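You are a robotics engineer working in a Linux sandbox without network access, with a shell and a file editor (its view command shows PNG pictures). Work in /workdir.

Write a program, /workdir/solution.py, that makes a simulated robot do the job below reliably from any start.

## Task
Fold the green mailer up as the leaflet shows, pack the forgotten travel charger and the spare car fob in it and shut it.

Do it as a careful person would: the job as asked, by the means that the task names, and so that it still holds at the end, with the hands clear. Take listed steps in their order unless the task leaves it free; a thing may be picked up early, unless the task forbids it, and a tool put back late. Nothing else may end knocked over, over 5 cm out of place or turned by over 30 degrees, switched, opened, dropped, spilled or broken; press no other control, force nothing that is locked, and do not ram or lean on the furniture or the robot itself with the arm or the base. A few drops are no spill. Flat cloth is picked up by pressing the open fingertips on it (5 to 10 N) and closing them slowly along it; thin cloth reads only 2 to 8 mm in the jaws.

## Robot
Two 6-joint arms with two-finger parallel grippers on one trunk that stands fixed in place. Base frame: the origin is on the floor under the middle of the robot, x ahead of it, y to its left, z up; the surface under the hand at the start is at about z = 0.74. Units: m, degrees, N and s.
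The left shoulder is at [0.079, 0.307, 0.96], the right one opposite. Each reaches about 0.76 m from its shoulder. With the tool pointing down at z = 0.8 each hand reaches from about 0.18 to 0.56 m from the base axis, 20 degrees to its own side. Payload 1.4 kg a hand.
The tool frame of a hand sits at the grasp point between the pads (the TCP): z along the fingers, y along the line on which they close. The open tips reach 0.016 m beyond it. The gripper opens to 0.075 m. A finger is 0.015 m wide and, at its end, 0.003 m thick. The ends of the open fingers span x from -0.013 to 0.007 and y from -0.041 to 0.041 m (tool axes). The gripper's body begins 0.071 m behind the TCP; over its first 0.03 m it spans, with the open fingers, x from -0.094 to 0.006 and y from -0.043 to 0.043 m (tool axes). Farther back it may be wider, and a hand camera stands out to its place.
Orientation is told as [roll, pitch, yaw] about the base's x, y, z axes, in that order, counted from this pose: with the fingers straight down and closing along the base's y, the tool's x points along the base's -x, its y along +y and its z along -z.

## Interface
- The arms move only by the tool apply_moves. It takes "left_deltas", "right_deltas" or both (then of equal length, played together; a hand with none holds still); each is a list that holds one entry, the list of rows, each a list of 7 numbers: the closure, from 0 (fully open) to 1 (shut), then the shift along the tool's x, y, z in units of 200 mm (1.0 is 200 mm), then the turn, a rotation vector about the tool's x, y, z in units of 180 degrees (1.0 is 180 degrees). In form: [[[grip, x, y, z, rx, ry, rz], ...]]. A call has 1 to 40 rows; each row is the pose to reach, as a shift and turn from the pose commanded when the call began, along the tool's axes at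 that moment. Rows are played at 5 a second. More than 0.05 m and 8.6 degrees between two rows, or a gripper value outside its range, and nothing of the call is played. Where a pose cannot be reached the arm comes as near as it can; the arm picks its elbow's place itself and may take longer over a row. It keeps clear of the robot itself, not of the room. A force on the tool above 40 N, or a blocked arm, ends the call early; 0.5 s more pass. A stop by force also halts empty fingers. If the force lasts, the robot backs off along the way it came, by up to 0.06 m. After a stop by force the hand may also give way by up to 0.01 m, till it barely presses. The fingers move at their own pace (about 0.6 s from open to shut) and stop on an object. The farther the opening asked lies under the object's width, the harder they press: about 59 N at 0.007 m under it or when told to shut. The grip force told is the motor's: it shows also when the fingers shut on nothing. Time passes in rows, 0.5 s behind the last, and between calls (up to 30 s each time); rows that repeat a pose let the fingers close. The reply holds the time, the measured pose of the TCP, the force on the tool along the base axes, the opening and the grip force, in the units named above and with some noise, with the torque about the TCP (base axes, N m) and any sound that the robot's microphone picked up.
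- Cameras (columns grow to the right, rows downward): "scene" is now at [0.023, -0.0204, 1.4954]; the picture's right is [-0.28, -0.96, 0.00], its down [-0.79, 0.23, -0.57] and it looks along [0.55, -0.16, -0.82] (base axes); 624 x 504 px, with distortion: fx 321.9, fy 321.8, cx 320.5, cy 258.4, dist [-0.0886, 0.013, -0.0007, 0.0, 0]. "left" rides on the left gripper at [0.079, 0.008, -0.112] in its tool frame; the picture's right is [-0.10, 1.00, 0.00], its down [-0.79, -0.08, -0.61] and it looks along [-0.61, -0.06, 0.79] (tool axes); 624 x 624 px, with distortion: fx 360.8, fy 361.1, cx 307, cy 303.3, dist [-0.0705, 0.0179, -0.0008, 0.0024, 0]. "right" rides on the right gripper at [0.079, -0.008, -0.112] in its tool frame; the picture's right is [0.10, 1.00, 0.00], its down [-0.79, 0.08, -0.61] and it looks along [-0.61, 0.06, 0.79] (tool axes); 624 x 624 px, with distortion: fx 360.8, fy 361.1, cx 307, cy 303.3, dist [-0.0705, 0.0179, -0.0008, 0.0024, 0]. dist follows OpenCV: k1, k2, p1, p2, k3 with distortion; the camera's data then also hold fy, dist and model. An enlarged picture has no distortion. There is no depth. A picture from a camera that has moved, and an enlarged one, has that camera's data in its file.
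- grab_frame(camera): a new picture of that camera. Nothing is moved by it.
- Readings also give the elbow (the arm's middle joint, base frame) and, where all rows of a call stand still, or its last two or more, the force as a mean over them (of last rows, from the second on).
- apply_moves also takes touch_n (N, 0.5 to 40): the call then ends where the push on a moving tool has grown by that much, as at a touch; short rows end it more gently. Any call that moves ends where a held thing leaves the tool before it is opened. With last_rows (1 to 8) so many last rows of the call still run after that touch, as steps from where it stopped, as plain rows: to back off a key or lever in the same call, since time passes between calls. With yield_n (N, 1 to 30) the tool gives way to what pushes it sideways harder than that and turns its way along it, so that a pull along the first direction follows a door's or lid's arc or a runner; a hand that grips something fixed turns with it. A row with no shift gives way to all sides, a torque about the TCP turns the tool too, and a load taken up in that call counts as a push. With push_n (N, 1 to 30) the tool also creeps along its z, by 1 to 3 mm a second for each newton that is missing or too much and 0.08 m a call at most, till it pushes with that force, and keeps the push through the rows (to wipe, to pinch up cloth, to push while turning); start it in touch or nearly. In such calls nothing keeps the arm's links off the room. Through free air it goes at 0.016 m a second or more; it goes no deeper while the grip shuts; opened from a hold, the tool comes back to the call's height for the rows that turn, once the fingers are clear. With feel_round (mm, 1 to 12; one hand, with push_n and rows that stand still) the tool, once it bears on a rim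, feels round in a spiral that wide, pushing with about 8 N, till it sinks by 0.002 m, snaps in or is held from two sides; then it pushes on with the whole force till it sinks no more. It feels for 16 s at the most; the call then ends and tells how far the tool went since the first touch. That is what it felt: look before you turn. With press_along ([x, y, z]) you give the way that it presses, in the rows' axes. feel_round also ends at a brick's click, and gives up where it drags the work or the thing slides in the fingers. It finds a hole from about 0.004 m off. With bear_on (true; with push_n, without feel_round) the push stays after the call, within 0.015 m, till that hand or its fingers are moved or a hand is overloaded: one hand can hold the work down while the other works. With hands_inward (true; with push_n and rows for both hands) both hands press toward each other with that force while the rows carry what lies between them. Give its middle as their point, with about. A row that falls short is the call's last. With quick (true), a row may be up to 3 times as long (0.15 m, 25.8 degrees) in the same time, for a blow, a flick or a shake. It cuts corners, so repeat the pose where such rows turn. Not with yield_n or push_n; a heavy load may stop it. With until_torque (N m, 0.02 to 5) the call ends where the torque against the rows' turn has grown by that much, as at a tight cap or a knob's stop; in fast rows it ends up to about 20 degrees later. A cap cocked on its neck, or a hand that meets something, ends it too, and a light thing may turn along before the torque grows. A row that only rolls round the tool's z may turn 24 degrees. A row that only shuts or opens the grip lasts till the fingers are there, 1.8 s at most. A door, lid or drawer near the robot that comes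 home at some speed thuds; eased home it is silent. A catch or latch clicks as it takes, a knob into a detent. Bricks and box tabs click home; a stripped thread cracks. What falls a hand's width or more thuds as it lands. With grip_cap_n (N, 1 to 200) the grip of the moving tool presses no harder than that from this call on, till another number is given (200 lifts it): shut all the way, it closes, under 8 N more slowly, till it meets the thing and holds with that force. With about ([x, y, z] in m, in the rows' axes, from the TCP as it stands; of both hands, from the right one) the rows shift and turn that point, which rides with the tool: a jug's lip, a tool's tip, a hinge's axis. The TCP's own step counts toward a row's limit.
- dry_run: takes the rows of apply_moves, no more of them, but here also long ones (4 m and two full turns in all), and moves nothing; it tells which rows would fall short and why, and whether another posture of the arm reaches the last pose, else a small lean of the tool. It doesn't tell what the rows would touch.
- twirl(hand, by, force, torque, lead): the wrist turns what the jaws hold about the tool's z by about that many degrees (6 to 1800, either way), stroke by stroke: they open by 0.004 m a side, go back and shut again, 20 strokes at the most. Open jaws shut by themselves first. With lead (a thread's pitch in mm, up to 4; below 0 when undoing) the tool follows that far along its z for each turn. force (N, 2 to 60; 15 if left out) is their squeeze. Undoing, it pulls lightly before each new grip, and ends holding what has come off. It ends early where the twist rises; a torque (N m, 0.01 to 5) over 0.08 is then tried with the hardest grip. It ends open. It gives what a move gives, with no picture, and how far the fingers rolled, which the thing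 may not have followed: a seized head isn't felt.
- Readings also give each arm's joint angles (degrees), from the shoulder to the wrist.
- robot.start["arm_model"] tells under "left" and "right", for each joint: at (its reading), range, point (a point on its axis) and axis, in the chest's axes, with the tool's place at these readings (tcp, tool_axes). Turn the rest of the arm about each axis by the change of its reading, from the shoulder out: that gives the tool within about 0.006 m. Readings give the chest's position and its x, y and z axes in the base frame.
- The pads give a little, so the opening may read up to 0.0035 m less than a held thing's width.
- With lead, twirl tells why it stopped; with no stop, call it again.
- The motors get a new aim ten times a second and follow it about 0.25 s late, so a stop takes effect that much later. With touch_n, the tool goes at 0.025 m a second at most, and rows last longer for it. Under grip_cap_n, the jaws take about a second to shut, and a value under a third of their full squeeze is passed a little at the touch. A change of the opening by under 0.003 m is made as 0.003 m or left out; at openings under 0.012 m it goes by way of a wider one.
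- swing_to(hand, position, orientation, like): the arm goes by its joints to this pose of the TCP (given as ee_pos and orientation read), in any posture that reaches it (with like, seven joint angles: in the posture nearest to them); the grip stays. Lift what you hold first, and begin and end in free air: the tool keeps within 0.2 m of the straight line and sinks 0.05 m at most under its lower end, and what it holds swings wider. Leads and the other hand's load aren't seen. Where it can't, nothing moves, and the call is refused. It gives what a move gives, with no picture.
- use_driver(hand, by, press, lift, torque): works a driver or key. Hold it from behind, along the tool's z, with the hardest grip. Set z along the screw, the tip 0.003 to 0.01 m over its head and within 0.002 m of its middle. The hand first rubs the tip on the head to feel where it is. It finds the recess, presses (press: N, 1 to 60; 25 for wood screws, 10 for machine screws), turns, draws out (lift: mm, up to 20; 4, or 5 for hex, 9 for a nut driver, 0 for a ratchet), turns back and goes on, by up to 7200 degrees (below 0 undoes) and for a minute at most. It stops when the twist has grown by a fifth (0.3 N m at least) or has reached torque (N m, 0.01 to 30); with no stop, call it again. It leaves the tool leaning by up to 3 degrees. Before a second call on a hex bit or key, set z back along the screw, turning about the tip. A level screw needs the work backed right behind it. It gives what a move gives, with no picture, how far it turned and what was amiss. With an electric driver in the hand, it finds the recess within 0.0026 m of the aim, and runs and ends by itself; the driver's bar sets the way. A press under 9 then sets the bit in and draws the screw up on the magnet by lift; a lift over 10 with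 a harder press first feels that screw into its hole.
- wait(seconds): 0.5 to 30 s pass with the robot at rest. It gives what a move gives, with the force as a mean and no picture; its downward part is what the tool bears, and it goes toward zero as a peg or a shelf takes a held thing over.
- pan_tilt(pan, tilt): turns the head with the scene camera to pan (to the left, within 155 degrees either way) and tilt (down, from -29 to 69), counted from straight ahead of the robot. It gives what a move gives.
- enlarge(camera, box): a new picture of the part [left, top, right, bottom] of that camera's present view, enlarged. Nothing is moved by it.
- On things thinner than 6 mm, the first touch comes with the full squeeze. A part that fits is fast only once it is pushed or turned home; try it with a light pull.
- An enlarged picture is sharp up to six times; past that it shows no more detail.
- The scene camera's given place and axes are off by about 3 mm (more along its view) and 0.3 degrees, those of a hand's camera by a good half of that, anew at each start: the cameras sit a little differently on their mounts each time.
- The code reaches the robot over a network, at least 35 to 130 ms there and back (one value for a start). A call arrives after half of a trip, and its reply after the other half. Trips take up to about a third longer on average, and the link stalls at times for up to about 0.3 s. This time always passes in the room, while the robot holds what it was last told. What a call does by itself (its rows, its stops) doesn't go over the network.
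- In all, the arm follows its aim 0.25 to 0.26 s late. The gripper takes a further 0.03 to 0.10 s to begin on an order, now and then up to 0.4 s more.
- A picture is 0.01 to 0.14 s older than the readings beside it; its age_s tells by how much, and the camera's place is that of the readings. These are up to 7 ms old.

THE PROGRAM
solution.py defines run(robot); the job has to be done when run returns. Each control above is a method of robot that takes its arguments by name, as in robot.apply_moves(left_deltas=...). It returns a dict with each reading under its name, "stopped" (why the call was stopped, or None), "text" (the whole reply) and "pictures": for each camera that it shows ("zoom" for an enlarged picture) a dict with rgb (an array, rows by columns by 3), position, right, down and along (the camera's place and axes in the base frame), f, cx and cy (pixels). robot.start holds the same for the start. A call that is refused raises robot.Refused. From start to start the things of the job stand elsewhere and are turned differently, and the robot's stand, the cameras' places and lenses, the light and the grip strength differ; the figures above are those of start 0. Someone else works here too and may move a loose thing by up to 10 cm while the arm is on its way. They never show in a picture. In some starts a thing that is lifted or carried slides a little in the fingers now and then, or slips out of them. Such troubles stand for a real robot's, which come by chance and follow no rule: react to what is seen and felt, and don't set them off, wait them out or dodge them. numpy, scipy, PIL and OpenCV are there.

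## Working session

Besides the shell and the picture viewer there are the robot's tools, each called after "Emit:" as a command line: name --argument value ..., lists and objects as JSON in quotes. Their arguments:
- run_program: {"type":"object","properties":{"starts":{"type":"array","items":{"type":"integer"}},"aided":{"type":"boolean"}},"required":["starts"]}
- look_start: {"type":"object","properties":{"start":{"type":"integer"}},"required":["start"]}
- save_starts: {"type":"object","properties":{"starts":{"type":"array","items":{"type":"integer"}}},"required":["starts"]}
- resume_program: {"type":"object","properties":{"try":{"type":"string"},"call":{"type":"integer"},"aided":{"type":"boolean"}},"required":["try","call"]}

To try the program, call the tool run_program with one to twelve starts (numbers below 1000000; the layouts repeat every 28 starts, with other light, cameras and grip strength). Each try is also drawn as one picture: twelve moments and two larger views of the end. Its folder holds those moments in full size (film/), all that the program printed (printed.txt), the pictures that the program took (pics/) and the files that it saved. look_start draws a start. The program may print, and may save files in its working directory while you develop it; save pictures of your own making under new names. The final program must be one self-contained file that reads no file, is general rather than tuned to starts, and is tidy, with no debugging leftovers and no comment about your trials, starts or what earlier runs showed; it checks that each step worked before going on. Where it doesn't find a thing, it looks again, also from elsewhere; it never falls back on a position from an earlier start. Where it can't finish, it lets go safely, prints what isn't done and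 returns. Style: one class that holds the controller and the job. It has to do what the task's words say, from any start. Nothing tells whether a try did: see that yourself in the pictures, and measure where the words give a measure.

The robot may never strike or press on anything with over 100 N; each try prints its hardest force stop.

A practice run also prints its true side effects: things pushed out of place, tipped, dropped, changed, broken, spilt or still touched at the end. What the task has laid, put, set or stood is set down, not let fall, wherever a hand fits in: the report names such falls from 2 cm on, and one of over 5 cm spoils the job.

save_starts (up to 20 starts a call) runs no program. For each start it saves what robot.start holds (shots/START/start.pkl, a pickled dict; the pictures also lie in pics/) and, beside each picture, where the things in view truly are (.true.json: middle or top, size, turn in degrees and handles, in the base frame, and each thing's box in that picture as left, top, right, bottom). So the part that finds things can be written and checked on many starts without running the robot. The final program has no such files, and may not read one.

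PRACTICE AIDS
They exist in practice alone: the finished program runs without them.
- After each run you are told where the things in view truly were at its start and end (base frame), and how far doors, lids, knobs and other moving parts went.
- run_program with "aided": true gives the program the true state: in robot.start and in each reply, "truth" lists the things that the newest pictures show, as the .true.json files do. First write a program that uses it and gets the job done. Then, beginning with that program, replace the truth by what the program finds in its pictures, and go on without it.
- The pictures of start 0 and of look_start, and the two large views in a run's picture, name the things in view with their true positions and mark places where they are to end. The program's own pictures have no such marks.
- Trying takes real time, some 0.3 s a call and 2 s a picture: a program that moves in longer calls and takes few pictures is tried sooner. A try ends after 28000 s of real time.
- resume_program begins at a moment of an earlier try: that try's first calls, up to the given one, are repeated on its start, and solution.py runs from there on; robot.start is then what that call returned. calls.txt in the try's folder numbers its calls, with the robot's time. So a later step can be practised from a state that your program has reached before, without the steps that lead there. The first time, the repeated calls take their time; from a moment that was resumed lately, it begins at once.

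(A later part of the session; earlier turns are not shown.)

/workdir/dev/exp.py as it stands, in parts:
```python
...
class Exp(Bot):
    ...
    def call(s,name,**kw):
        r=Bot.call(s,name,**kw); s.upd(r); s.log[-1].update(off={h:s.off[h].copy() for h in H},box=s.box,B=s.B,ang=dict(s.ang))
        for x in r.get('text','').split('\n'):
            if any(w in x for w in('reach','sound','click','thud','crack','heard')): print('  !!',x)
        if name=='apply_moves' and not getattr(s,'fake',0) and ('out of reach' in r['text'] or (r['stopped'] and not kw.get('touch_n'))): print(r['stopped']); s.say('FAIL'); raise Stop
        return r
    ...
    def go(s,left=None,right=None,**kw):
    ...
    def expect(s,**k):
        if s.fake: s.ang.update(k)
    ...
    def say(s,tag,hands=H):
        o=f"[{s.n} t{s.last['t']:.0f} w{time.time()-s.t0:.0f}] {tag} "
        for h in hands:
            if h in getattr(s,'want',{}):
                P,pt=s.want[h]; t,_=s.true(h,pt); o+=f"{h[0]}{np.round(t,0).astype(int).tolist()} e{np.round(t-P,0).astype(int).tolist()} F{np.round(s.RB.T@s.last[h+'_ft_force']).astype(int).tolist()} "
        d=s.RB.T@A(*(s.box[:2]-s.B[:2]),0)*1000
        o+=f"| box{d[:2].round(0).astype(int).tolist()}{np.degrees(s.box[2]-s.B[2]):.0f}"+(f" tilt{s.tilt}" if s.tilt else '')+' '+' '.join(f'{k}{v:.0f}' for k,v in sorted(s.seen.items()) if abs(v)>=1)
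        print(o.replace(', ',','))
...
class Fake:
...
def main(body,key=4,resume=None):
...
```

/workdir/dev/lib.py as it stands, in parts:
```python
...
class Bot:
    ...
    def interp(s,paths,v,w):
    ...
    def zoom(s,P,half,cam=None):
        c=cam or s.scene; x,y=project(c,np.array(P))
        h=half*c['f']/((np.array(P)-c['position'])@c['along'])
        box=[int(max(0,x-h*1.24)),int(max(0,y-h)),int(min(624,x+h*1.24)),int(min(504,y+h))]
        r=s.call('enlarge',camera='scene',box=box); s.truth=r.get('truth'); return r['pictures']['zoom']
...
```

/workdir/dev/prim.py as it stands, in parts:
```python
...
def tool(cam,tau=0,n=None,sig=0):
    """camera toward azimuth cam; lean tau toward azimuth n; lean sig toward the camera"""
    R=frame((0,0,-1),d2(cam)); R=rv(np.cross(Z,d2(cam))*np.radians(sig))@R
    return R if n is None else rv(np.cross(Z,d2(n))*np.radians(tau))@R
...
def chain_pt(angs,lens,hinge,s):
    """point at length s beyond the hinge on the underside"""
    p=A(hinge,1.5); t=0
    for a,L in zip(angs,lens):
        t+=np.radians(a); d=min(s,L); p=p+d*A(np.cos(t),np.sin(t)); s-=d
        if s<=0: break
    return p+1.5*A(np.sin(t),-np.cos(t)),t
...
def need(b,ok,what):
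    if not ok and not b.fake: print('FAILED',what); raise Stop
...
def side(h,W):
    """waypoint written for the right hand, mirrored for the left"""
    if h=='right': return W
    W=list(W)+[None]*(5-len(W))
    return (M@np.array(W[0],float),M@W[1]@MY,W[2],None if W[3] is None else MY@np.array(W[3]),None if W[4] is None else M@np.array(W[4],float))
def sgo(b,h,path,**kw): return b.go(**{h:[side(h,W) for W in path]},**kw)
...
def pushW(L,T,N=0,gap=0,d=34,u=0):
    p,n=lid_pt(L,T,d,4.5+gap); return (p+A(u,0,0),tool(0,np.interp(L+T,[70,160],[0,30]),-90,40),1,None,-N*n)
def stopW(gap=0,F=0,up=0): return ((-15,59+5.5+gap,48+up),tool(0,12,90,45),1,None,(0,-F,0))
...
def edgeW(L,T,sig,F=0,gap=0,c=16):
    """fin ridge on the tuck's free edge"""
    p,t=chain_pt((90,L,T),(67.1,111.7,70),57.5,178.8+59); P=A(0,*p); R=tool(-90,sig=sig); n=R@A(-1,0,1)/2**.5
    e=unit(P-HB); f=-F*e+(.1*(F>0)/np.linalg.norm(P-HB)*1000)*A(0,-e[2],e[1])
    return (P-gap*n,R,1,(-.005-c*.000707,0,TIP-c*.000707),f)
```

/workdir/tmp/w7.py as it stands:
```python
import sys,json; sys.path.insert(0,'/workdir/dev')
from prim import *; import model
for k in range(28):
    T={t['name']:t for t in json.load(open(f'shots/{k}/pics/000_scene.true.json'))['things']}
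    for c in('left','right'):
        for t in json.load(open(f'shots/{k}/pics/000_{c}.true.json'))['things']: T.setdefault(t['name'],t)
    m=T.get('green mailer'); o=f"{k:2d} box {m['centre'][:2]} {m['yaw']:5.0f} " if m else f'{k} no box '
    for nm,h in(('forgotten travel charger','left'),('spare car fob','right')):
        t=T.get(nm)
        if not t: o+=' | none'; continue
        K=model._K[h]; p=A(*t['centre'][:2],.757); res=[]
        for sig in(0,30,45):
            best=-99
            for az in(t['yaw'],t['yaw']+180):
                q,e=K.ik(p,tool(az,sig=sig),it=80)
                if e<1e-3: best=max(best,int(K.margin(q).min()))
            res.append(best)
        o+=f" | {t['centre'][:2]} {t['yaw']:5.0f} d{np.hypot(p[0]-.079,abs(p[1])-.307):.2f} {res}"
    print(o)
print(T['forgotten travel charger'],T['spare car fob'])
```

```bash
cd /workdir
cat > solution.py <<'E'
import sys; sys.path.insert(0,'/workdir/dev')
from prim import *
def body(b):
    h,o='left','right'; zoom=lambda: b.zoom(b.oB+A(0,0,.05),.14); S=lambda p,q,**k:b.go(**{h:[side(h,W) for W in p],o:[side(o,W) for W in q]},**k)
    b.expect(L=28,T=67)
    sgo(b,h,[pushW(28,67,gap=30),pushW(28,67,gap=8)],v=.15); b.say('at',[h])
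    S([pushW(28,67),pushW(36,74,1.2),pushW(44,84,2.4)],[stopW(F=1.5)],v=.06); b.say('L44'); b.expect(L=44,T=84)
    S([pushW(50,97,3.6),pushW(53,112,4.8)],[stopW(F=2.5),stopW(F=3.5)],v=.06); b.say('T112'); b.expect(L=53,T=112)
    S([pushW(60,112,4.8),pushW(67,110,4.5)],[stopW(F=3.5)],v=.05); b.say('in'); b.expect(L=67,T=104); zoom()
    need(b,b.ang['L']>60 and b.ang['T']>100,'in')
    S([pushW(67,100,1),pushW(67,100,0,gap=15)],[stopW(F=0)],v=.08); b.say('off')
    need(b,b.ang['T']>100,'in')
    def P(L,gap=0,N=0): p,t=chain_pt((90,L),(67.1,111.7),57.5,67.1+85); n=A(0,np.sin(t),-np.cos(t)); return (A(0,*p)+(4.5+gap)*n,tool(0,sig=35),1,None,-N*n)
    W=pushW(67,100,0,gap=15); sgo(b,h,[(W[0]+A(0,0,60),*W[1:3]),P(66,25)],v=.15); b.say('top',[h])
    sgo(b,h,[P(66),P(78,0,3),P(90,0,5),P(91,0,8)],v=.06); b.say('shut',[h]); b.expect(L=90,T=90); b.call('wait',seconds=6)
    S([P(90),P(90,60),((200,0,170),tool(0,sig=20),1)],[stopW(20),stopW(30,up=60),((200,60,170),tool(0,sig=20),1)],v=.15); b.say('done'); zoom()
    b.call('wait',seconds=10); b.say('later')
run=main(body,26,('046',180))
if __name__=='__main__':
    os.chdir('/tmp'); run(Fake(26))
E
AUDIT=1 python3 solution.py | grep -E "IK|reach|Error|near|File"
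```

```text
  near[183/5] l:T/tip:-1@1 r:B/fin:2@0 r:B/tip:2@0 r:L/fin:2@0 r:L/body:1@0 r:L/tip:7@0 l:T/fin:-1@2
  near[184/3] l:T/fin:-1@2 l:T/tip:-1@0 r:B/fin:2@0 r:B/tip:2@0 r:L/fin:2@0 r:L/tip:7@0
  near[185/4] l:T/fin:4@0 l:T/tip:-1@0 r:B/fin:2@0 r:B/tip:2@0 r:L/fin:2@0 r:L/tip:7@0 l:F/tip:5@3
  near[187/3] l:F/tip:6@0 l:T/fin:5@0 l:T/tip:1@0 r:B/fin:2@0 r:B/tip:2@0 r:L/fin:2@0 r:L/tip:7@0
  near[189/8] arms body/body:28@3 l:L/tip:-1@3 l:L/fin:-1@4 l:T/fin:3@7
  near[191/27] l:L/tip:2@0
```

Emit:
resume_program --try "046_start26" --call 180 --aided true

```text
start 26: the program ran to its end; ended at 356 s after 6 calls; force stops 0; side effects: lp box back is still touched; lp box lid is still touched; lp box flap is still touched; picture: runs/047_start26/film.png
truly, at the start (base frame, m): green mailer middle [0.391, 0.058, 0.741], turned -167.0 degrees; forgotten travel charger middle [0.384, 0.519, 0.75], turned 21.0 degrees; green mailer inside top [0.392, 0.054, 0.743], turned -167.0 degrees; spare car fob middle [0.504, -0.335, 0.748], turned 76.0 degrees; green mailer tuck flap middle [0.449, -0.202, 0.741], turned to -0.0 degrees (shut 90.0, open 0.0); green mailer right lid wing middle [0.323, -0.143, 0.741], turned to 0.0 degrees (shut 90.0, open 0.0); green mailer lid middle [0.43, -0.119, 0.741], turned to -0.0 degrees (shut 90.0, open 0.0)
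truly, at the end (base frame, m): green mailer middle [0.371, -0.01, 0.741], turned -95.0 degrees; forgotten travel charger middle [0.37, 0.021, 0.753], turned -5.0 degrees; green mailer inside top [0.375, -0.01, 0.743], turned -95.0 degrees; spare car fob middle [0.365, -0.045, 0.751], turned -4.0 degrees; green mailer back wall middle [0.428, -0.014, 0.775], turned to 90.7 degrees (shut 90.0, open 0.0); green mailer tuck flap middle [0.359, -0.009, 0.896], turned to 98.9 degrees (shut 90.0, open 0.0); green mailer front wall middle [0.313, -0.005, 0.775], turned to 89.5 degrees (shut 90.0, open 0.0); green mailer lid middle [0.406, -0.013, 0.86], turned to 22.0 degrees (shut 90.0, open 0.0); green mailer left lid wing middle [0.389, 0.072, 0.851], turned to 94.9 degrees (shut 90.0, open 0.0); green mailer right lid wing middle [0.376, -0.094, 0.851], turned to 93.7 degrees (shut 90.0, open 0.0); green mailer right back ear middle [0.395, -0.105, 0.773], turned to 89.5 degrees (shut 90.0, open 0.0); green mailer left inner wall middle [0.378, 0.079, 0.777], turned to 98.6 degrees (shut 90.0, open 0.0); green mailer right wall top middle [0.363, -0.103, 0.809], turned to 81.1 degrees (shut 90.0, open 0.0); green mailer right inner wall middle [0.364, -0.099, 0.777], turned to 98.2 degrees (shut 90.0, open 0.0); green mailer left outer wall middle [0.378, 0.086, 0.775], turned to 89.7 degrees (shut 90.0, open 0.0); green mailer right outer wall middle [0.363, -0.106, 0.775], turned to 89.7 degrees (shut 90.0, open 0.0)
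truly, parts that move: green mailer tuck flap turns from 90 (shut) to 0 (open) degrees: -0 at the start, -0 to 125.7 on the way, 98.9 at the end; green mailer right lid wing turns from 90 (shut) to 0 (open) degrees: 0 at the start, 0 to 93.8 on the way, 93.7 at the end; green mailer lid turns from 90 (shut) to 0 (open) degrees: -0 at the start, -0 to 51.6 on the way, 22 at the end; green mailer back wall turns from 90 (shut) to 0 (open) degrees: 91.1 at the start, 90.7 to 91.1 on the way, 90.7 at the end; green mailer front wall turns from 90 (shut) to 0 (open) degrees: 89.5 at the start, 89.5 to 89.5 on the way, 89.5 at the end; green mailer left lid wing turns from 90 (shut) to 0 (open) degrees: 95 at the start, 94.9 to 95 on the way, 94.9 at the end; green mailer right inner wall turns from 90 (shut) to 0 (open) degrees: 98.2 at the start, 98.2 to 98.2 on the way, 98.2 at the end; green mailer left wall top turns from 90 (shut) to 0 (open) degrees: 80.7 at the start, 80.7 to 80.7 on the way, 80.7 at the end
[182 t351 w6] at l[1,-31,179] e[1,-1,1] F[1,1,1] | box[0,-2]-1 B91 F90 L28 LI99 LO90 LT81 LW95 RI98 RO90 RT81 RW94 T67
[183 t353 w11] L44 l[0,-50,131] e[0,1,-2] F[1,0,2] r[-15,58,48] e[0,-7,0] F[0,2,1] | box[-1,-4]-1 B91 F90 L45 LI99 LO90 LT81 LW95 RI98 RO90 RT81 RW94 T89
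[184 t354 w16] T112 l[-3,-31,114] e[-3,15,9] F[-1,-1,0] r[-16,57,48] e[-1,-7,0] F[-1,4,1] | box[-1,-5]-2 B91 F90 L31 LI99 LO90 LT81 LW95 RI98 RO90 RT81 RW94 T126
[185 t356 w20] in l[-1,-31,94] e[-1,22,15] F[0,0,1] r[-15,55,48] e[0,-9,0] F[0,2,2] | box[-1,-6]-3 B91 F90 L22 LI99 LO90 LT81 LW95 RI98 RO90 RT81 RW94 T99
FAILED in
```

```bash
cd /workdir; cat runs/045_start26/printed.txt | cut -c1-220; cat tmp/w5.py | head -30
```

```text
[168 t324 w8] over l[1,47,222] e[1,-1,2] F[-1,1,0] | box[0,0]0 B90 L2 LI99 LO90 LT81 LW95 RFE90 RI98 RO90 RT81 RW94 T44
[169 t327 w13] L28 l[3,-20,185] e[3,7,5] F[1,2,2] | box[0,-1]0 tilt1 B91 F90 L22 LFE90 LI99 LO90 LT81 LW95 RI98 RT81 RW94 T57
[170 t329 w16] L52 l[2,-62,132] e[2,2,3] F[1,1,3] | box[0,-1]0 F90 L52 LFE90 LI99 LO90 LT81 LW95 RFE90 RI98 RT81 RW94 T59
[171 t332 w23] stop r[-15,65,46] e[0,1,-2] F[-1,2,0] | box[0,0]0 B91 F90 L52 LI99 LO90 LT81 LW95 RI98 RO90 RT81 RW94 T58
[172 t334 w28] T115 l[4,-47,109] e[4,-2,6] F[0,-6,3] r[-17,69,49] e[-2,4,1] F[1,1,0] | box[1,7]1 B91 F90 L66 LI99 LO90 LT81 LW95 RI98 RO90 RT81 RW94 T67
[173 t335 w31] in l[6,-51,85] e[6,1,7] F[0,-5,2] r[-17,70,50] e[-2,5,2] F[1,3,-1] | box[1,8]1 B91 F90 L81 LFE90 LI99 LO90 LT81 LW95 RI98 RT81 RW94 T54
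[174 t336 w35] off l[4,-70,88] e[4,4,4] F[1,1,0] r[-16,72,50] e[-1,7,2] F[-1,2,-1] | box[1,7]1 B91 F90 L75 LFE90 LI99 LO90 LT81 LW95 RI98 RT81 RW94 T47
[175 t338 w42] top l[2,-31,134] e[2,-23,3] F[-1,-7,3] | box[1,10]0 B90 F90 L55 LI99 LO90 LT81 LW95 RI98 RO90 RT81 RW94 T56
[176 t341 w50] shut l[-2,-43,76] e[-2,-15,3] F[-1,-2,17] | box[0,11]-1 B91 F90 L87 LFE90 LI99 LO90 LT81 LW95 RI98 RT81 RW94 T32
[178 t351 w73] done l[-200,-1,168] e[0,-1,-2] F[0,2,0] r[198,60,171] e[-2,0,1] F[0,2,0] | box[1,17]0 L54 LFE90 LI99 LO90 LT81 LW95 RFE90 RI98 RO90 RT81 RW94 T35
[181 t362 w89] end l[-200,-2,168] e[0,-2,-2] F[1,1,0] r[198,60,171] e[-2,0,1] F[-1,1,0] | box[1,17]0 B91 F90 L54 LFE90 LI99 LO90 LT81 LW95 RFE90 RI98 RO90 RT81 RW94 T35
import sys; sys.path.insert(0,'/workdir/dev')
from prim import *; from model import *
import model
K=model._K['right']
def ev(W,ang,xc,yc=.04,yaw=-180,h='right',w=0):
    K=model._K[h]; RB=rz(yaw); R=RB@W[1]; o=A(xc,yc,TAB); p=o+RB@np.array(W[0])/1000-R@np.array(W[3] if len(W)>3 and W[3] is not None else (0,0,TIP)); q,e=K.ik(p,R,it=80)
    Xw,L=arm_cloud(K,q,w); X=(Xw-o)@RB*1000; best=(99,'')
    for nm,(R,t) in frames(ang).items():
        Y=(X-t)@R; d=np.hypot(poly_d(PAN[nm][3],Y[:,:2]),Y[:,2]-1.5)-1.5
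        if nm=='0': d=np.where(np.isin(L,('tip','fin')),99,d)
        best=min(best,(int(d.min()),nm+'/'+L[d.argmin()]))
    return (-99 if e>1e-3 else int(K.margin(q).min())),best,Xw[:,0][np.isin(L,('cam','body'))].min()
if __name__=='__main__':
  ang=dict(B=80,L=1,T=12,F=12)
  for xc in (.38,.43):
    for u,z,sig,tau in ((30,265,35,0),(30,265,35,20),(60,265,45,0),(120,210,35,0),(120,220,45,0),(110,230,35,10)):
        r=[ev(((u,v,z),tool(0,tau,90,sig),1),ang,xc) for v in (160,120,80,40,10)]
        print(xc,u,z,sig,tau,min(x[0] for x in r),min(x[1] for x in r),round(min(x[2] for x in r),3))
    for u,sig,v in ((25,35,15),(25,42,15),(10,42,18)):
        print(' down',u,sig,[ev(((u,v,z),tool(0,0,90,sig),1),ang,xc)[:2] for z in (230,150,80,3)])
```

```bash
cd /workdir
cat >> dev/prim.py <<'E'
def topW(L,N=0,gap=0,s=88,tau=None):
    p,t=chain_pt((90,L),(67.1,111.7),57.5,67.1+s); n=A(0,np.sin(t),-np.cos(t))
    return (A(0,*p)+(3.5+gap)*n,tool(0,np.interp(L,[0,60],[25,0]),90,38),1,None,-N*n)
def shut(b,h):
    o=OTHER[h]; S=lambda p,q,**k:b.go(**{h:[side(h,W) for W in p],o:[side(o,W) for W in q]},**k); up=lambda W,d:(W[0]+d,*W[1:3]); zoom=lambda: b.zoom(b.oB+A(0,0,.05),.14)
    W=topW(0,gap=20); sgo(b,h,[up(W,A(130,0,10)),W],v=.2); b.say('behind',[h])
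    sgo(b,h,[topW(L,L/40) for L in (0,15,30,45,60,72,83)],v=.08); b.say('L83',[h]); b.expect(L=83); b.call('wait',seconds=4); b.expect(L=47)
    W=edgeW(47,45,14,gap=14)
    sgo(b,h,[topW(60),topW(45),topW(45,gap=45),up(W,A(0,10,45)),W],v=.15); b.say('edge',[h])
    sgo(b,o,[((190,110,120),stopW()[1],1),stopW(30,up=20),stopW(10),stopW(-2)],v=.2); b.say('stop',[o])
    S([edgeW(47,47,14,.5),edgeW(47,65,18,1.8),edgeW(47,90,26,2.5)],[stopW(-2),stopW(-2,.5),stopW(-2,1)],v=.06); b.say('T90'); b.expect(T=120)
    S([edgeW(47,120,34,3.2)],[stopW(-2,1.8)],v=.06); b.say('T120'); b.call('wait',seconds=4); b.expect(T=67)
    S([edgeW(47,90,26,1),edgeW(47,66,18),edgeW(47,66,18,gap=15)],[stopW(-2)],v=.08); b.say('off')
    P=lambda L,T,*a,**k:pushW(L,T,*a,d=40,**k)
    sgo(b,h,[P(47,67,gap=35),P(47,67,gap=8)],v=.15); b.say('at',[h])
    S([P(47,67),P(49,80,1.2),P(51,92,2.2)],[stopW(-2),stopW(-2),stopW(-2,.5)],v=.06); b.say('T92'); b.expect(L=52,T=112)
    S([P(53,112,3.5)],[stopW(-2,2)],v=.06); b.say('T112')
    S([P(60,113,3.5),P(67,111,3.5)],[stopW(-2,2)],v=.05); b.say('in'); b.expect(L=67,T=104); zoom()
    need(b,b.ang['L']>60 and b.ang['T']>100,'in')
    S([P(67,100,1),P(67,100,0,gap=15)],[stopW(0)],v=.08); b.say('off')
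    need(b,b.ang['T']>100,'in')
    sgo(b,h,[up(P(67,100,0,gap=15),A(0,0,65)),topW(66,gap=25)],v=.15); b.say('top',[h])
    sgo(b,h,[topW(66),topW(78,3),topW(90,5),topW(91,8)],v=.06); b.say('shut',[h]); b.expect(L=90,T=90); b.call('wait',seconds=6)
    S([topW(90),topW(90,gap=60),((200,0,170),tool(0,sig=20),1)],[stopW(20),stopW(30,up=60),((200,60,170),tool(0,sig=20),1)],v=.15); b.say('done'); zoom()
    b.call('wait',seconds=10); b.say('later')
E
cat > solution.py <<'E'
import sys; sys.path.insert(0,'/workdir/dev')
from prim import *
def body(b):
    shut(b,'left')
run=main(body,26,('044',165))
if __name__=='__main__':
    os.chdir('/tmp'); run(Fake(26))
E
AUDIT=1 python3 solution.py | grep -E "IK|reach|Error|near|File"; tail -8 runs/044_start26/printed.txt | cut -c1-200
```

```text
  near[167/27] l:L/tip:0@26 l:L/fin:3@26 l:T/fin:7@26
  IK? left [-130.   83.  167.] [ 14.  69.  16. 110.  49. -79.] 0.0007754465631115961
  IK? left [  0.  83. 157.] [ 27.  71.  16.  95.  46. -60.] 0.02806122105850624
  !! out of reach ('left', array([0.445, 0.001, 0.899]), array([ 27.,  73.,  11.,  98.,  46., -60.]))
  near[168/17] l:L/tip:-1@1 l:L/fin:-1@2 l:T/fin:-1@10 l:T/body:-1@13 l:T/wrist:4@14
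  IK? left [  0.  63. 157.] [ 28.  70.  17.  95.  46. -59.] 0.00866283395779691
  !! out of reach ('left', array([0.342, 0.001, 0.827]), array([ 40., 121., -85., 121.,  62., -48.]))
  near[170/34] l:L/fin:-1@1 l:T/fin:-1@2 l:L/tip:-1@3
  !! out of reach ('left', array([ 0.263, -0.01 ,  0.893]), array([ 57., 103., -69., 138., 102.,  51.]))
  near[171/39] r:B/tip:-1@38 r:B/fin:-1@38 r:L/tip:5@38 r:L/fin:-0@38
  near[172/7] l:T/tip:5@1 l:T/fin:-1@6 r:B/tip:-1@0 r:B/fin:-1@0 r:L/tip:5@0 r:L/fin:-0@0
  !! out of reach ('left', array([ 0.301, -0.012,  0.84 ]), array([ 57., 116., -80., 128., 113.,  50.]))
  near[173/3] r:B/tip:-1@0 r:B/fin:-1@0 r:L/tip:5@0 r:L/fin:-0@0 l:F/tip:2@1 l:F/fin:6@2 l:L/fin:3@2 l:T/tip:3@2 l:T/fin:0@2
  !! out of reach ('left', array([ 0.33 , -0.012,  0.824]), array([ 57., 121., -84., 120., 120.,  47.]))
  near[175/8] l:F/tip:2@0 l:T/fin:-1@0 r:B/tip:-1@0 r:B/fin:-1@0 r:L/tip:5@0 r:L/fin:-0@0 l:T/tip:2@5
  !! out of reach ('left', array([ 0.266, -0.011,  0.87 ]), array([ 58., 108., -75., 136., 106.,  52.]))
  near[176/23] l:T/tip:8@22
  !! out of reach ('left', array([ 0.309, -0.004,  0.894]), array([  48.,  115., -100.,  126.,   73.,  -46.]))
  near[177/4] l:T/tip:-1@1 r:B/tip:-1@0 r:B/fin:-1@0 r:L/tip:5@0 r:L/fin:-0@0 l:T/fin:-1@3
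  !! out of reach ('left', array([0.32 , 0.   , 0.861]), array([  50.,  126., -109.,  119.,   81.,  -49.]))
  near[178/2] l:T/tip:-0@1 r:B/tip:-1@0 r:B/fin:-1@0 r:L/tip:5@0 r:L/fin:-0@0 l:T/fin:6@1
  !! out of reach ('left', array([ 0.338, -0.002,  0.858]), array([  50.,  132., -112.,  111.,   86.,  -52.]))
  near[179/4] l:T/tip:-1@1 l:T/fin:3@2 r:B/tip:-1@0 r:B/fin:-1@0 r:L/tip:5@0 r:L/fin:-0@0 l:F/tip:2@3 l:F/fin:5@3
  !! out of reach ('left', array([ 0.337, -0.005,  0.837]), array([  51.,  139., -115.,  105.,   86.,  -52.]))
  near[181/3] l:F/tip:1@0 l:T/tip:3@0 l:T/fin:7@0 r:B/tip:1@0 r:B/fin:1@0 r:L/tip:6@0 r:L/fin:1@0
  !! out of reach ('left', array([ 0.297, -0.004,  0.83 ]), array([  55.,  139., -118.,  111.,   87.,  -49.]))
  !! out of reach ('left', array([ 0.367, -0.006,  0.884]), array([ 38., 109., -75., 121.,  61., -50.]))
  near[183/8] l:L/tip:-1@3 l:L/fin:-1@5 l:T/fin:-1@7
  !! out of reach ('left', array([0.328, 0.02 , 0.794]), array([ 40., 127., -88., 123.,  64., -48.]))
  near[185/27] l:L/tip:-1@0
  !! out of reach ('left', array([0.384, 0.19 , 0.926]), array([ 17.,  98., -74., 150.,  72., -78.]))
[154 t290 w72] corner l[-59,59,162] e[-1,2,-2] F[0,0,6] | box[0,-1]0 B90 LI99 LO90 LT81 LW95 RFE90 RI98 RO90 RT81 RW-1 T2
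0.0022
[156 t295 w90] at r[122,78,131] e[1,1,-3] F[1,1,0] | box[0,0]0 B90 LI99 LO90 LT81 LW95 RFE90 RI98 RO90 RT81 RW-1 T2
[157 t298 w101] bent l[-59,58,162] e[-1,1,-2] F[0,1,6] r[48,42,141] e[0,10,7] F[0,1,-1] | box[-1,-2]-1 B90 F89 LI99 LT81 LW95 RFE90 RI98 RO90 RT81 RW162 T2
[159 t306 w123] back l[-59,59,162] e[-1,1,-2] F[0,1,6] r[174,22,165] e[1,0,1] F[-1,-3,0] | box[-1,-2]0 B90 LFE90 LI99 LO90 LT81 LW95 RI98 RO90 RT81 RW94 T2
[161 t309 w129] tuck l[-55,59,198] e[0,2,-4] F[1,2,4] | box[-1,-3]0 B90 L-1 LI99 LO90 LT81 LW95 RFE90 RI98 RO90 RT81 RW94 T5
[162 t311 w136] rolled l[-55,56,184] e[0,-1,0] F[1,0,7] | box[-3,-5]-2 tilt9 L4 LFE90 LI99 LO90 LT81 LW95 RFE90 RI98 RO90 RT81 RW94 T78
[164 t319 w153] let go l[-118,22,216] e[0,1,0] F[1,1,0] | box[0,-1]-1 L2 LFE90 LI99 LO90 LT81 LW95 RFE90 RI98 RO90 RT81 RW94 T44
```

```bash
cd /workdir; python3 - <<'E'
s=open('dev/prim.py').read()
s=s.replace("""    W=topW(0,gap=20); sgo(b,h,[up(W,A(130,0,10)),W],v=.2); b.say('behind',[h])
    sgo(b,h,[topW(L,L/40) for L in (0,15,30,45,60,72,83)],v=.08); b.say('L83',[h]); b.expect(L=83); b.call('wait',seconds=4); b.expect(L=47)
    W=edgeW(47,45,14,gap=14)
    sgo(b,h,[topW(60),topW(45),topW(45,gap=45),up(W,A(0,10,45)),W],v=.15); b.say('edge',[h])
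""","""    W=pushW(0,45,gap=15,d=24); sgo(b,h,[up(W,A(110,0,40)),up(W,A(0,0,25)),W],v=.2); b.say('over',[h])
    sgo(b,h,[pushW(L,45+L/14,L/40,d=24) for L in (0,15,30,45,60,72,83)],v=.08); b.say('L83',[h]); b.expect(L=83); b.call('wait',seconds=4); b.expect(L=47)
    W=edgeW(47,45,14,gap=14)
    sgo(b,h,[pushW(62,47,d=24),pushW(44,45,d=24),pushW(44,45,d=24,gap=35),up(W,A(0,0,30)),W],v=.15); b.say('edge',[h])
""").replace("tool(0,np.interp(L,[0,60],[25,0]),90,38)","tool(0,sig=38)")
open('dev/prim.py','w').write(s)
E
AUDIT=1 python3 solution.py | grep -E "IK|reach|Error|near|File"
```

```text
  near[168/21] l:T/tip:-1@2 l:T/fin:-1@3
  near[170/35] l:T/fin:-1@5 l:T/body:-1@0 l:T/tip:-1@6
  near[171/39] r:B/fin:-1@38 r:B/tip:-1@38 r:L/fin:-0@38 r:L/tip:5@38
  near[172/7] l:T/fin:-1@6 l:T/tip:5@1 r:B/fin:-1@0 r:B/tip:-1@0 r:L/fin:-0@0 r:L/tip:5@0
  near[173/3] r:B/fin:-1@0 r:B/tip:-1@0 r:L/fin:-0@0 r:L/tip:5@0 l:F/tip:2@1 l:F/fin:6@2 l:L/fin:3@2 l:T/fin:0@2 l:T/tip:3@2
  near[175/8] l:F/tip:2@0 l:T/fin:-1@0 r:B/fin:-1@0 r:B/tip:-1@0 r:L/fin:-0@0 r:L/tip:5@0 l:T/tip:2@5
  near[176/23] l:T/tip:8@22
  near[177/4] l:T/tip:-1@1 r:B/fin:-1@0 r:B/tip:-1@0 r:L/fin:-0@0 r:L/tip:5@0 l:T/fin:-1@3
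  near[178/2] l:T/tip:-0@1 r:B/fin:-1@0 r:B/tip:-1@0 r:L/fin:-0@0 r:L/tip:5@0 l:T/fin:6@1
  near[179/4] l:T/fin:3@2 l:T/tip:-1@1 r:B/fin:-1@0 r:B/tip:-1@0 r:L/fin:-0@0 r:L/tip:5@0 l:F/tip:2@3 l:F/fin:5@3
  near[181/3] l:F/tip:1@0 l:T/fin:7@0 l:T/tip:3@0 r:B/fin:1@0 r:B/tip:1@0 r:L/fin:1@0 r:L/tip:6@0
  near[183/8] l:L/fin:-1@5 l:L/tip:-1@3 l:T/fin:-1@7
  near[185/27] l:L/tip:-1@0
```

```bash
cd /workdir; python3 - <<'E'
s=open('dev/prim.py').read()
s=s.replace("edgeW(47,65,18,1.8),edgeW(47,90,26,2.5)]","edgeW(46,65,16,1.8),edgeW(44,90,23,2.5)]").replace("edgeW(47,120,34,3.2)","edgeW(42,120,32,3.2)").replace("edgeW(47,90,26,1),edgeW(47,66,18),edgeW(47,66,18,gap=15)","edgeW(44,90,23,1),edgeW(46,66,16),edgeW(46,66,16,gap=15)").replace("stopW(-2","stopW(-1")
open('dev/prim.py','w').write(s)
E
AUDIT=1 python3 solution.py | grep -E "IK|reach|Error|File|l:F"
```

```text
  near[179/4] l:T/tip:-1@1 l:T/fin:3@2 r:B/tip:0@0 r:B/fin:0@0 r:L/tip:6@0 r:L/fin:1@0 l:F/tip:2@3 l:F/fin:5@3
  near[181/3] l:F/tip:1@0 l:T/tip:3@0 l:T/fin:7@0 r:B/tip:1@0 r:B/fin:1@0 r:L/tip:6@0 r:L/fin:1@0
```

Emit:
resume_program --try "044_start26" --call 165 --aided true

```text
start 26: the program ran to its end; ended at 384 s after 22 calls; force stops 0; side effects: none; picture: runs/048_start26/film.png
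truly, at the start (base frame, m): green mailer middle [0.391, 0.058, 0.741], turned -167.0 degrees; forgotten travel charger middle [0.384, 0.519, 0.75], turned 21.0 degrees; green mailer inside top [0.392, 0.054, 0.743], turned -167.0 degrees; spare car fob middle [0.504, -0.335, 0.748], turned 76.0 degrees; green mailer tuck flap middle [0.449, -0.202, 0.741], turned to -0.0 degrees (shut 90.0, open 0.0); green mailer right lid wing middle [0.323, -0.143, 0.741], turned to 0.0 degrees (shut 90.0, open 0.0); green mailer lid middle [0.43, -0.119, 0.741], turned to -0.0 degrees (shut 90.0, open 0.0)
truly, at the end (base frame, m): green mailer middle [0.381, -0.008, 0.741], turned -94.0 degrees; forgotten travel charger middle [0.379, 0.023, 0.753], turned -5.0 degrees; green mailer inside top [0.385, -0.008, 0.743], turned -94.0 degrees; spare car fob middle [0.375, -0.044, 0.751], turned -3.0 degrees; green mailer left wall top middle [0.387, 0.085, 0.809], turned to 80.7 degrees (shut 90.0, open 0.0); green mailer right wall top middle [0.375, -0.101, 0.809], turned to 81.1 degrees (shut 90.0, open 0.0); green mailer left outer wall middle [0.388, 0.088, 0.775], turned to 89.7 degrees (shut 90.0, open 0.0); green mailer left inner wall middle [0.387, 0.081, 0.777], turned to 98.6 degrees (shut 90.0, open 0.0); green mailer left front ear middle [0.355, 0.087, 0.774], turned to 89.5 degrees (shut 90.0, open 0.0); green mailer left lid wing middle [0.388, 0.074, 0.781], turned to 94.9 degrees (shut 90.0, open 0.0); green mailer right outer wall middle [0.374, -0.104, 0.775], turned to 89.7 degrees (shut 90.0, open 0.0); green mailer right lid wing middle [0.377, -0.091, 0.781], turned to 93.7 degrees (shut 90.0, open 0.0); green mailer right inner wall middle [0.375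, -0.097, 0.777], turned to 98.2 degrees (shut 90.0, open 0.0); green mailer right front ear middle [0.342, -0.099, 0.774], turned to 89.5 degrees (shut 90.0, open 0.0); green mailer lid middle [0.381, -0.008, 0.806], turned to 91.4 degrees (shut 90.0, open 0.0); green mailer back wall middle [0.438, -0.012, 0.775], turned to 90.9 degrees (shut 90.0, open 0.0)
truly, parts that move: green mailer tuck flap turns from 90 (shut) to 0 (open) degrees: -0 at the start, -0 to 109.5 on the way, 88.2 at the end; green mailer right lid wing turns from 90 (shut) to 0 (open) degrees: 0 at the start, 0 to 93.9 on the way, 93.7 at the end; green mailer lid turns from 90 (shut) to 0 (open) degrees: -0 at the start, -0 to 91.4 on the way, 91.4 at the end; green mailer left lid wing turns from 90 (shut) to 0 (open) degrees: 95 at the start, 94.9 to 95 on the way, 94.9 at the end; green mailer right wall top turns from 90 (shut) to 0 (open) degrees: 81.1 at the start, 81.1 to 81.1 on the way, 81.1 at the end; green mailer left wall top turns from 90 (shut) to 0 (open) degrees: 80.7 at the start, 80.7 to 80.7 on the way, 80.7 at the end; green mailer right outer wall turns from 90 (shut) to 0 (open) degrees: 89.6 at the start, 89.6 to 89.7 on the way, 89.7 at the end; green mailer right inner wall turns from 90 (shut) to 0 (open) degrees: 98.2 at the start, 98.2 to 98.2 on the way, 98.2 at the end
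[167 t322 w6] over l[2,55,214] e[2,-1,2] F[1,3,1] | box[0,-1]-1 B90 L2 LI99 LO90 LT81 LW95 RFE90 RI98 RO90 RT81 RW94 T44
[168 t326 w15] L83 l[1,-72,72] e[1,3,2] F[1,0,2] | box[-1,3]-1 F90 L80 LFE90 LI99 LO90 LT81 LW95 RFE90 RI98 RT81 RW94 T54
[170 t335 w32] edge l[0,-95,154] e[0,0,2] F[1,1,1] | box[-1,4]-1 F90 L48 LFE90 LI99 LT81 LW95 RFE90 RI98 RO90 RT81 RW94 T44
[171 t340 w39] stop r[-15,65,48] e[0,2,0] F[1,1,0] | box[-1,2]-2 B91 F90 L48 LI99 LO90 LT81 LW95 RI98 RO90 RT81 RW94 T44
[172 t342 w46] T90 l[-2,-69,108] e[-2,-6,-2] F[1,-2,2] r[-16,67,50] e[-1,3,2] F[0,2,0] | box[-1,4]-2 B91 F90 L48 LI99 LO90 LT81 LW95 RI98 RO90 RT81 RW94 T78
[173 t343 w50] T120 l[-2,-41,92] e[-2,-4,-4] F[2,-1,0] r[-16,67,51] e[-1,4,3] F[1,1,0] | box[-1,5]-2 B91 F90 L45 LFE90 LI99 LT81 LW95 RFE90 RI98 RT81 RW94 T109
[175 t350 w66] off l[0,-91,131] e[0,0,-2] F[3,2,0] r[-16,68,50] e[-1,4,2] F[-1,0,0] | box[-2,5]-3 B91 F90 L48 LI99 LO90 LT81 LW95 RI98 RO90 RT81 RW94 T63
[176 t353 w74] at l[0,-66,142] e[0,1,1] F[0,0,2] | box[-2,4]-3 B91 F90 L48 LI99 LO90 LT81 LW95 RI98 RO90 RT81 RW94 T63
[177 t354 w78] T92 l[0,-58,110] e[0,0,-1] F[0,-1,1] r[-16,67,51] e[-1,4,3] F[0,2,0] | box[-2,5]-3 B91 F90 L53 LI99 LO90 LT81 LW95 RI98 RO90 RT81 RW94 T83
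[178 t355 w80] T112 l[0,-45,102] e[0,3,3] F[-1,-3,2] r[-16,67,51] e[-1,3,3] F[-1,4,2] | box[-2,5]-3 B91 F90 L58 LFE90 LI99 LO90 LT81 LW95 RI98 RT81 RW94 T102
[179 t357 w84] in l[2,-46,80] e[2,7,7] F[0,-3,2] r[-16,67,51] e[-1,4,3] F[0,1,1] | box[-2,5]-3 B90 F90 L67 LFE90 LI99 LT81 LW95 RFE90 RI98 RT81 RW94 T107
[181 t358 w91] off l[-1,-75,76] e[-1,0,-2] F[1,1,0] r[-15,68,51] e[0,3,3] F[1,0,0] | box[-2,4]-3 B90 F90 L68 LFE90 LI99 LO90 LT81 LW95 RI98 RT81 RW94 T104
[182 t360 w96] top l[-1,-12,131] e[-1,-1,0] F[-1,-2,-1] | box[-2,4]-3 B90 F90 L68 LI99 LO90 LT81 LW95 RI98 RO90 RT81 RW94 T104
[183 t363 w103] shut l[-5,-33,70] e[-5,-3,-2] F[-1,-1,10] | box[-3,3]-3 B91 F89 L91 LFE90 LI99 LO90 LT81 LW95 RFE90 RT81 RW94 T88
[185 t373 w123] done l[-201,-1,167] e[-1,-1,-3] F[0,-3,-2] r[199,61,169] e[-1,1,-1] F[-1,2,0] | box[-3,3]-3 B91 L91 LFE90 LI99 LO90 LT81 LW95 RFE90 RI98 RO90 RT81 RW94
[187 t384 w135] later l[-201,-1,168] e[-1,-1,-2] F[2,-1,0] r[199,60,169] e[-1,0,-1] F[0,0,0] | box[-3,3]-3 B91 L91 LFE90 LI99 LO90 LT81 LW95 RFE90 RI98 RO90 RT81 RW94
```

View /workdir/runs/048_start26/film.png

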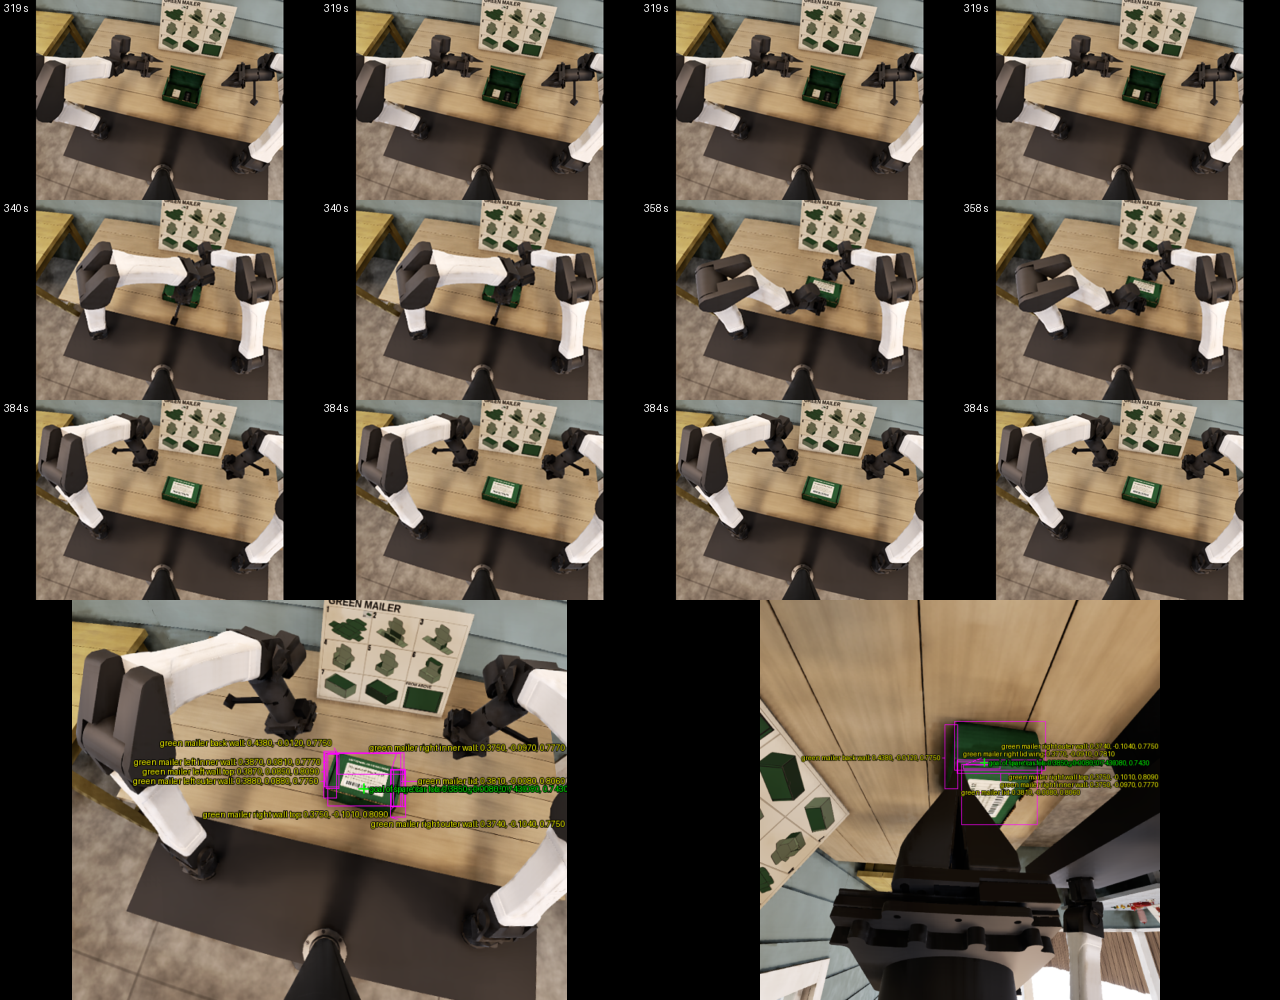

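```bash
cd /workdir; for r in 026 033 034 040 041 042 044; do echo == $r; sed -n '3,$p' runs/${r}_start26/solution.py | grep -v -E "__main__|os.chdir"; done
```

```text
== 026
def body(b):
    if not b.fake: b.calibrate()
    drag(b,(.38,.04,-180))
    b.zoom(b.oB,.3)
run=main(body,26)
== 033
def body(b):
    b.fix()
    b.go(left=[((25,-100,70),tool(0,10,-90),0)],right=[((0,250,80),tool(0,10,90),0)])
    need(b,pry(b,'left',(0,-116),-90,0,top=23),'pry'); b.grab('scene'); b.fix(); b.expect(F=12)
    need(b,pry(b,'right',(0,296),90,0),'pry'); b.grab('scene'); b.fix(); b.expect(T=12)
    back_wall(b); b.grab('scene'); b.fix(); need(b,b.ang['B']>70,'back')
    front_wall(b); b.grab('scene'); b.fix(); need(b,b.ang['F']>70,'front')
    turn(b,(.39,0,-90)); b.zoom(b.oB+A(0,0,.05),.25)
run=main(body,26,('026',22))
== 034
def body(b):
    b.fix()
    sgo(b,'left',[((230,-70,150),tool(-45,sig=30),1)])
    ears(b,'left'); b.zoom(b.oB+A(0,0,.05),.2)
run=main(body,26,('033',70))
== 040
def body(b):
    h='left'; zoom=lambda: b.zoom(b.oB+A(0,.07,.05),.12)
    P,R=b.true(h); print(P)
    for cap,N in ((10,8),(10,16),(10,26),(16,34)):
        b.go(left=[(P-A(0,0,4),R,1,None,(0,0,-N))],grip_cap_n=cap,v=.1); b.say('push%d'%N,[h]); print(b.last[h+'_grip_width'],b.last[h+'_grip_force'])
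        if b.true(h)[0][2]<6: break
    b.go(left=[(P,R,.5)]*2+[(P+70*Z,R,.5),((-200,-20,150),R,.5)]); b.say('off',[h]); zoom()
run=main(body,26,('038',103))
== 041
def body(b):
    b.fix(); h='right'; zoom=lambda: b.zoom(b.oB+A(0,0,.05),.14)
    P,R=b.true('left'); W0=(P,R,1,None,(0,0,-3))
    b.go(left=[W0],grip_cap_n=200)
    b.go(right=[lidW(86,0)]*2+[lidW(86,0,back=100),((230,80,120),tool(-90,60,0),1)],v=.15); b.say('released'); b.fix()
    ears(b,h); zoom(); b.fix(); P,R=b.true('left'); W0=(P,R,1,None,(0,0,-3))
    G=side_up(b,h,W0,35); P,R=roll_in(b,h,G)
    W=(P,R,.5); W2=(W0[0],W0[1],.5); b.go(right=[W]*2+[(P+70*Z,R,.5),((200,-20,150),R,.5)],left=[W2]*2+[(W2[0]+70*Z,W2[1],.5),((-200,-20,150),W2[1],.5)],grip_cap_n=200); b.say('off'); zoom()
run=main(body,26,('040',106))
== 042
def body(b):
    b.fix(); zoom=lambda: b.zoom(b.oB+A(0,0,.08),.16)
    T={h:b.true(h) for h in H}
    if b.fake: T={h:side(h,((93,8,22),tool(-90,sig=35),1))[:2] for h in H}
    b.go(**{h:[(*T[h],1)] for h in H},grip_cap_n=200)
    b.go(**{h:[(*T[h],.55)]*2+[(T[h][0]+75*Z,T[h][1],.55),((SG[h]*230,-20,170),T[h][1],.55)] for h in H}); b.say('off'); b.grab('scene'); b.fix()
    c=A(.384,.519,0),A(.504,-.335,0)
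    for h,p,yaw,w in(('left',c[0],21,42),('right',c[1],76,36)): pack(b,h,b.RB.T@(p-b.oB)*A(1000,1000,0),yaw-np.degrees(b.B[2]),w)
    zoom(); b.fix()
    corner(b,'right'); b.fix(); wing(b,'left'); corner(b,'left')
    sgo(b,'right',[cornerW(.3)]*2+[cornerW(.3,back=90)]); b.fix(); wing(b,'right'); zoom()
    tuck(b,'left'); zoom()
run=main(body,26,('041',128))
== 044
def body(b):
    zoom=lambda: b.zoom(b.oB+A(0,0,.08),.16); h='right'; G=lambda p,**k:b.go(**{h:p},**k); Q=A(31,4,0); R2=tool(-90,sig=30); g=1-46/75
    print(b.true(h)[0]); need(b,np.linalg.norm(b.true(h)[0]-Q-40*Z)<10,'state')
    G([(Q+10*Z,R2,1,None,(0,0,-2))],v=.06); b.say('down',[h])
    G([(Q+10*Z,R2,g)]*2+[(Q+A(0,-5,110),R2,g),(A(SG[h]*230,-10,170),tool(90-SG[h]*90,sig=30),g)],v=.15); b.say('packed',[h])
    zoom(); b.fix()
    corner(b,'right'); b.fix(); wing(b,'left'); corner(b,'left')
    sgo(b,'right',[cornerW(.3)]*2+[cornerW(.3,back=90)]); b.fix(); wing(b,'right'); zoom()
    tuck(b,'left'); zoom()
run=main(body,26,('042',142))
```

```bash
cd /workdir; ls shots/0 shots/0/pics; python3 - <<'E'
import cv2,numpy as np,pickle
ims=[]
for k in range(28):
    st=pickle.load(open(f'shots/{k}/start.pkl','rb')); im=st['pictures']['scene']['rgb'][...,::-1].copy()
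    im=cv2.resize(im,(400,323),interpolation=cv2.INTER_AREA); cv2.putText(im,str(k),(5,20),0,.7,(0,255,255),2); ims.append(im)
for j in range(2):
    s=ims[j*16:j*16+16]; s+= [np.zeros_like(ims[0])]*(-len(s)%4)
    cv2.imwrite(f'tmp/m{j}.png',np.vstack([np.hstack(s[i:i+4]) for i in range(0,len(s),4)]))
E
python3 tmp/w7.py | cut -c1-200
```

```text
shots/0:
pics
start.pkl

shots/0/pics:
000_left.json
000_left.png
000_left.true.json
000_right.json
000_right.png
000_right.true.json
000_scene.json
000_scene.png
000_scene.true.json
 0 box [0.416, -0.114]  -106  | [0.556, 0.12]   128 d0.51 [-27, 62, 62] | none
 1 box [0.464, -0.056]  -115  | [0.629, 0.214]    74 d0.56 [-99, -99, -99] | [0.567, -0.364]   -41 d0.49 [-25, 65, 60]
 2 box [0.442, -0.286]     2  | [0.364, 0.239]  -120 d0.29 [47, 38, 31] | [0.404, -0.559]   173 d0.41 [36, 56, 43]
 3 box [0.445, -0.028]  -143  | [0.351, 0.211]   -21 d0.29 [53, 20, 6] | [0.343, -0.315]  -114 d0.26 [41, 30, 30]
 4 box [0.38, -0.023]   -94  | [0.517, 0.191]   -83 d0.45 [32, 45, 41] | [0.415, -0.405]  -149 d0.35 [49, 44, 35]
 5 box [0.43, -0.08]  -148  | [0.49, 0.214]  -128 d0.42 [38, 52, 45] | [0.42, -0.434]  -151 d0.36 [47, 49, 40]
 6 box [0.35, -0.047]   -65  | [0.349, 0.271]   -80 d0.27 [41, 34, 25] | [0.49, -0.38]    46 d0.42 [38, 59, 47]
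 7 box [0.368, -0.037]   -80  | [0.396, 0.297]    69 d0.32 [55, 42, 35] | [0.586, -0.313]   134 d0.51 [-13, 58, 54]
 8 box [0.495, 0.031]  -128  | [0.497, 0.375]    22 d0.42 [32, 57, 41] | [0.503, -0.245]    43 d0.43 [33, 63, 49]
 9 box [0.447, 0.078]  -161  | [0.361, 0.289]   -93 d0.28 [37, 19, 6] | [0.422, -0.286]  -141 d0.34 [49, 39, 28]
10 box [0.489, 0.017]    27  | [0.493, 0.335]     0 d0.41 [34, 54, 38] | [0.575, -0.195]   -44 d0.51 [-2, 50, 48]
11 box [0.439, -0.16]    -8  | [0.406, 0.252]   158 d0.33 [50, 32, 18] | [0.465, -0.537]  -128 d0.45 [35, 30, 23]
12 box [0.409, -0.007]  -144  | [0.509, 0.227]  -105 d0.44 [38, 28, 20] | [0.37, -0.562]    93 d0.39 [43, 54, 44]
13 box [0.448, 0.016]   -12  | [0.268, 0.414]   -12 d0.22 [33, 10, 2] | [0.528, -0.344]   -66 d0.45 [31, 55, 46]
14 box [0.467, -0.071]  -103  | [0.533, 0.368]   134 d0.46 [27, 61, 48] | [0.59, -0.334]  -120 d0.51 [6, 42, 45]
15 box [0.517, -0.187]    80  | [0.419, 0.148]  -178 d0.38 [44, 44, 30] | [0.56, -0.54]    75 d0.53 [-99, -99, -99]
16 box [0.386, -0.129]   -84  | [0.536, 0.246]    26 d0.46 [23, 71, 57] | [0.486, -0.43]   -79 d0.43 [37, 53, 45]
17 box [0.456, -0.157]  -103  | [0.638, 0.025]    28 d0.63 [-99, -99, -99] | [0.55, -0.478]    73 d0.50 [21, 19, 9]
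18 box [0.409, 0.051]   -76  | [0.367, 0.365]   -59 d0.29 [48, 38, 32] | [0.568, -0.32]    73 d0.49 [21, 37, 35]
19 box [0.415, 0.056]   -68  | [0.576, 0.324]  -160 d0.50 [-43, 66, 63] | [0.543, -0.279]  -150 d0.46 [20, 71, 56]
20 box [0.491, -0.108]  -115  | [0.435, 0.179]   -70 d0.38 [46, 53, 44] | [0.652, -0.384]   -28 d0.58 [-99, 39, 57]
21 box [0.38, -0.139]  -124  | [0.421, 0.26]   148 d0.35 [49, 37, 24] | [0.568, -0.428]    42 d0.50 [-1, 50, 48]
22 box [0.488, -0.028]  -128  | [0.447, 0.319]   -61 d0.37 [48, 50, 44] | [0.514, -0.342]   -69 d0.44 [35, 51, 45]
23 box [0.44, -0.071]  -104  | [0.546, 0.236]   -45 d0.47 [18, 68, 58] | [0.506, -0.339]  -145 d0.43 [33, 64, 52]
24 box [0.464, -0.147]   -64  | [0.503, 0.228]    48 d0.43 [35, 59, 47] | [0.68, -0.392]   -72 d0.61 [-99, -99, -99]
25 box [0.382, -0.028]  -100  | [0.438, 0.339]  -173 d0.36 [45, 39, 24] | [0.584, -0.323]   -15 d0.51 [-48, 65, 65]
26 box [0.391, 0.058]  -167  | [0.384, 0.519]    21 d0.37 [43, 43, 28] | [0.504, -0.335]    76 d0.43 [40, 32, 25]
27 box [0.369, -0.017]   -59  | [0.37, 0.347]   166 d0.29 [55, 24, 12] | [0.57, -0.353]  -112 d0.49 [18, 37, 37]
{'name': 'forgotten travel charger', 'centre': [0.37, 0.347, 0.75], 'size': [0.05, 0.042, 0.02], 'yaw': 166.0, 'tilt': 0, 'foot_top_z': [0.74, 0.76], 'box': [170, 277, 193, 299]} {'name': 'spare car f
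```

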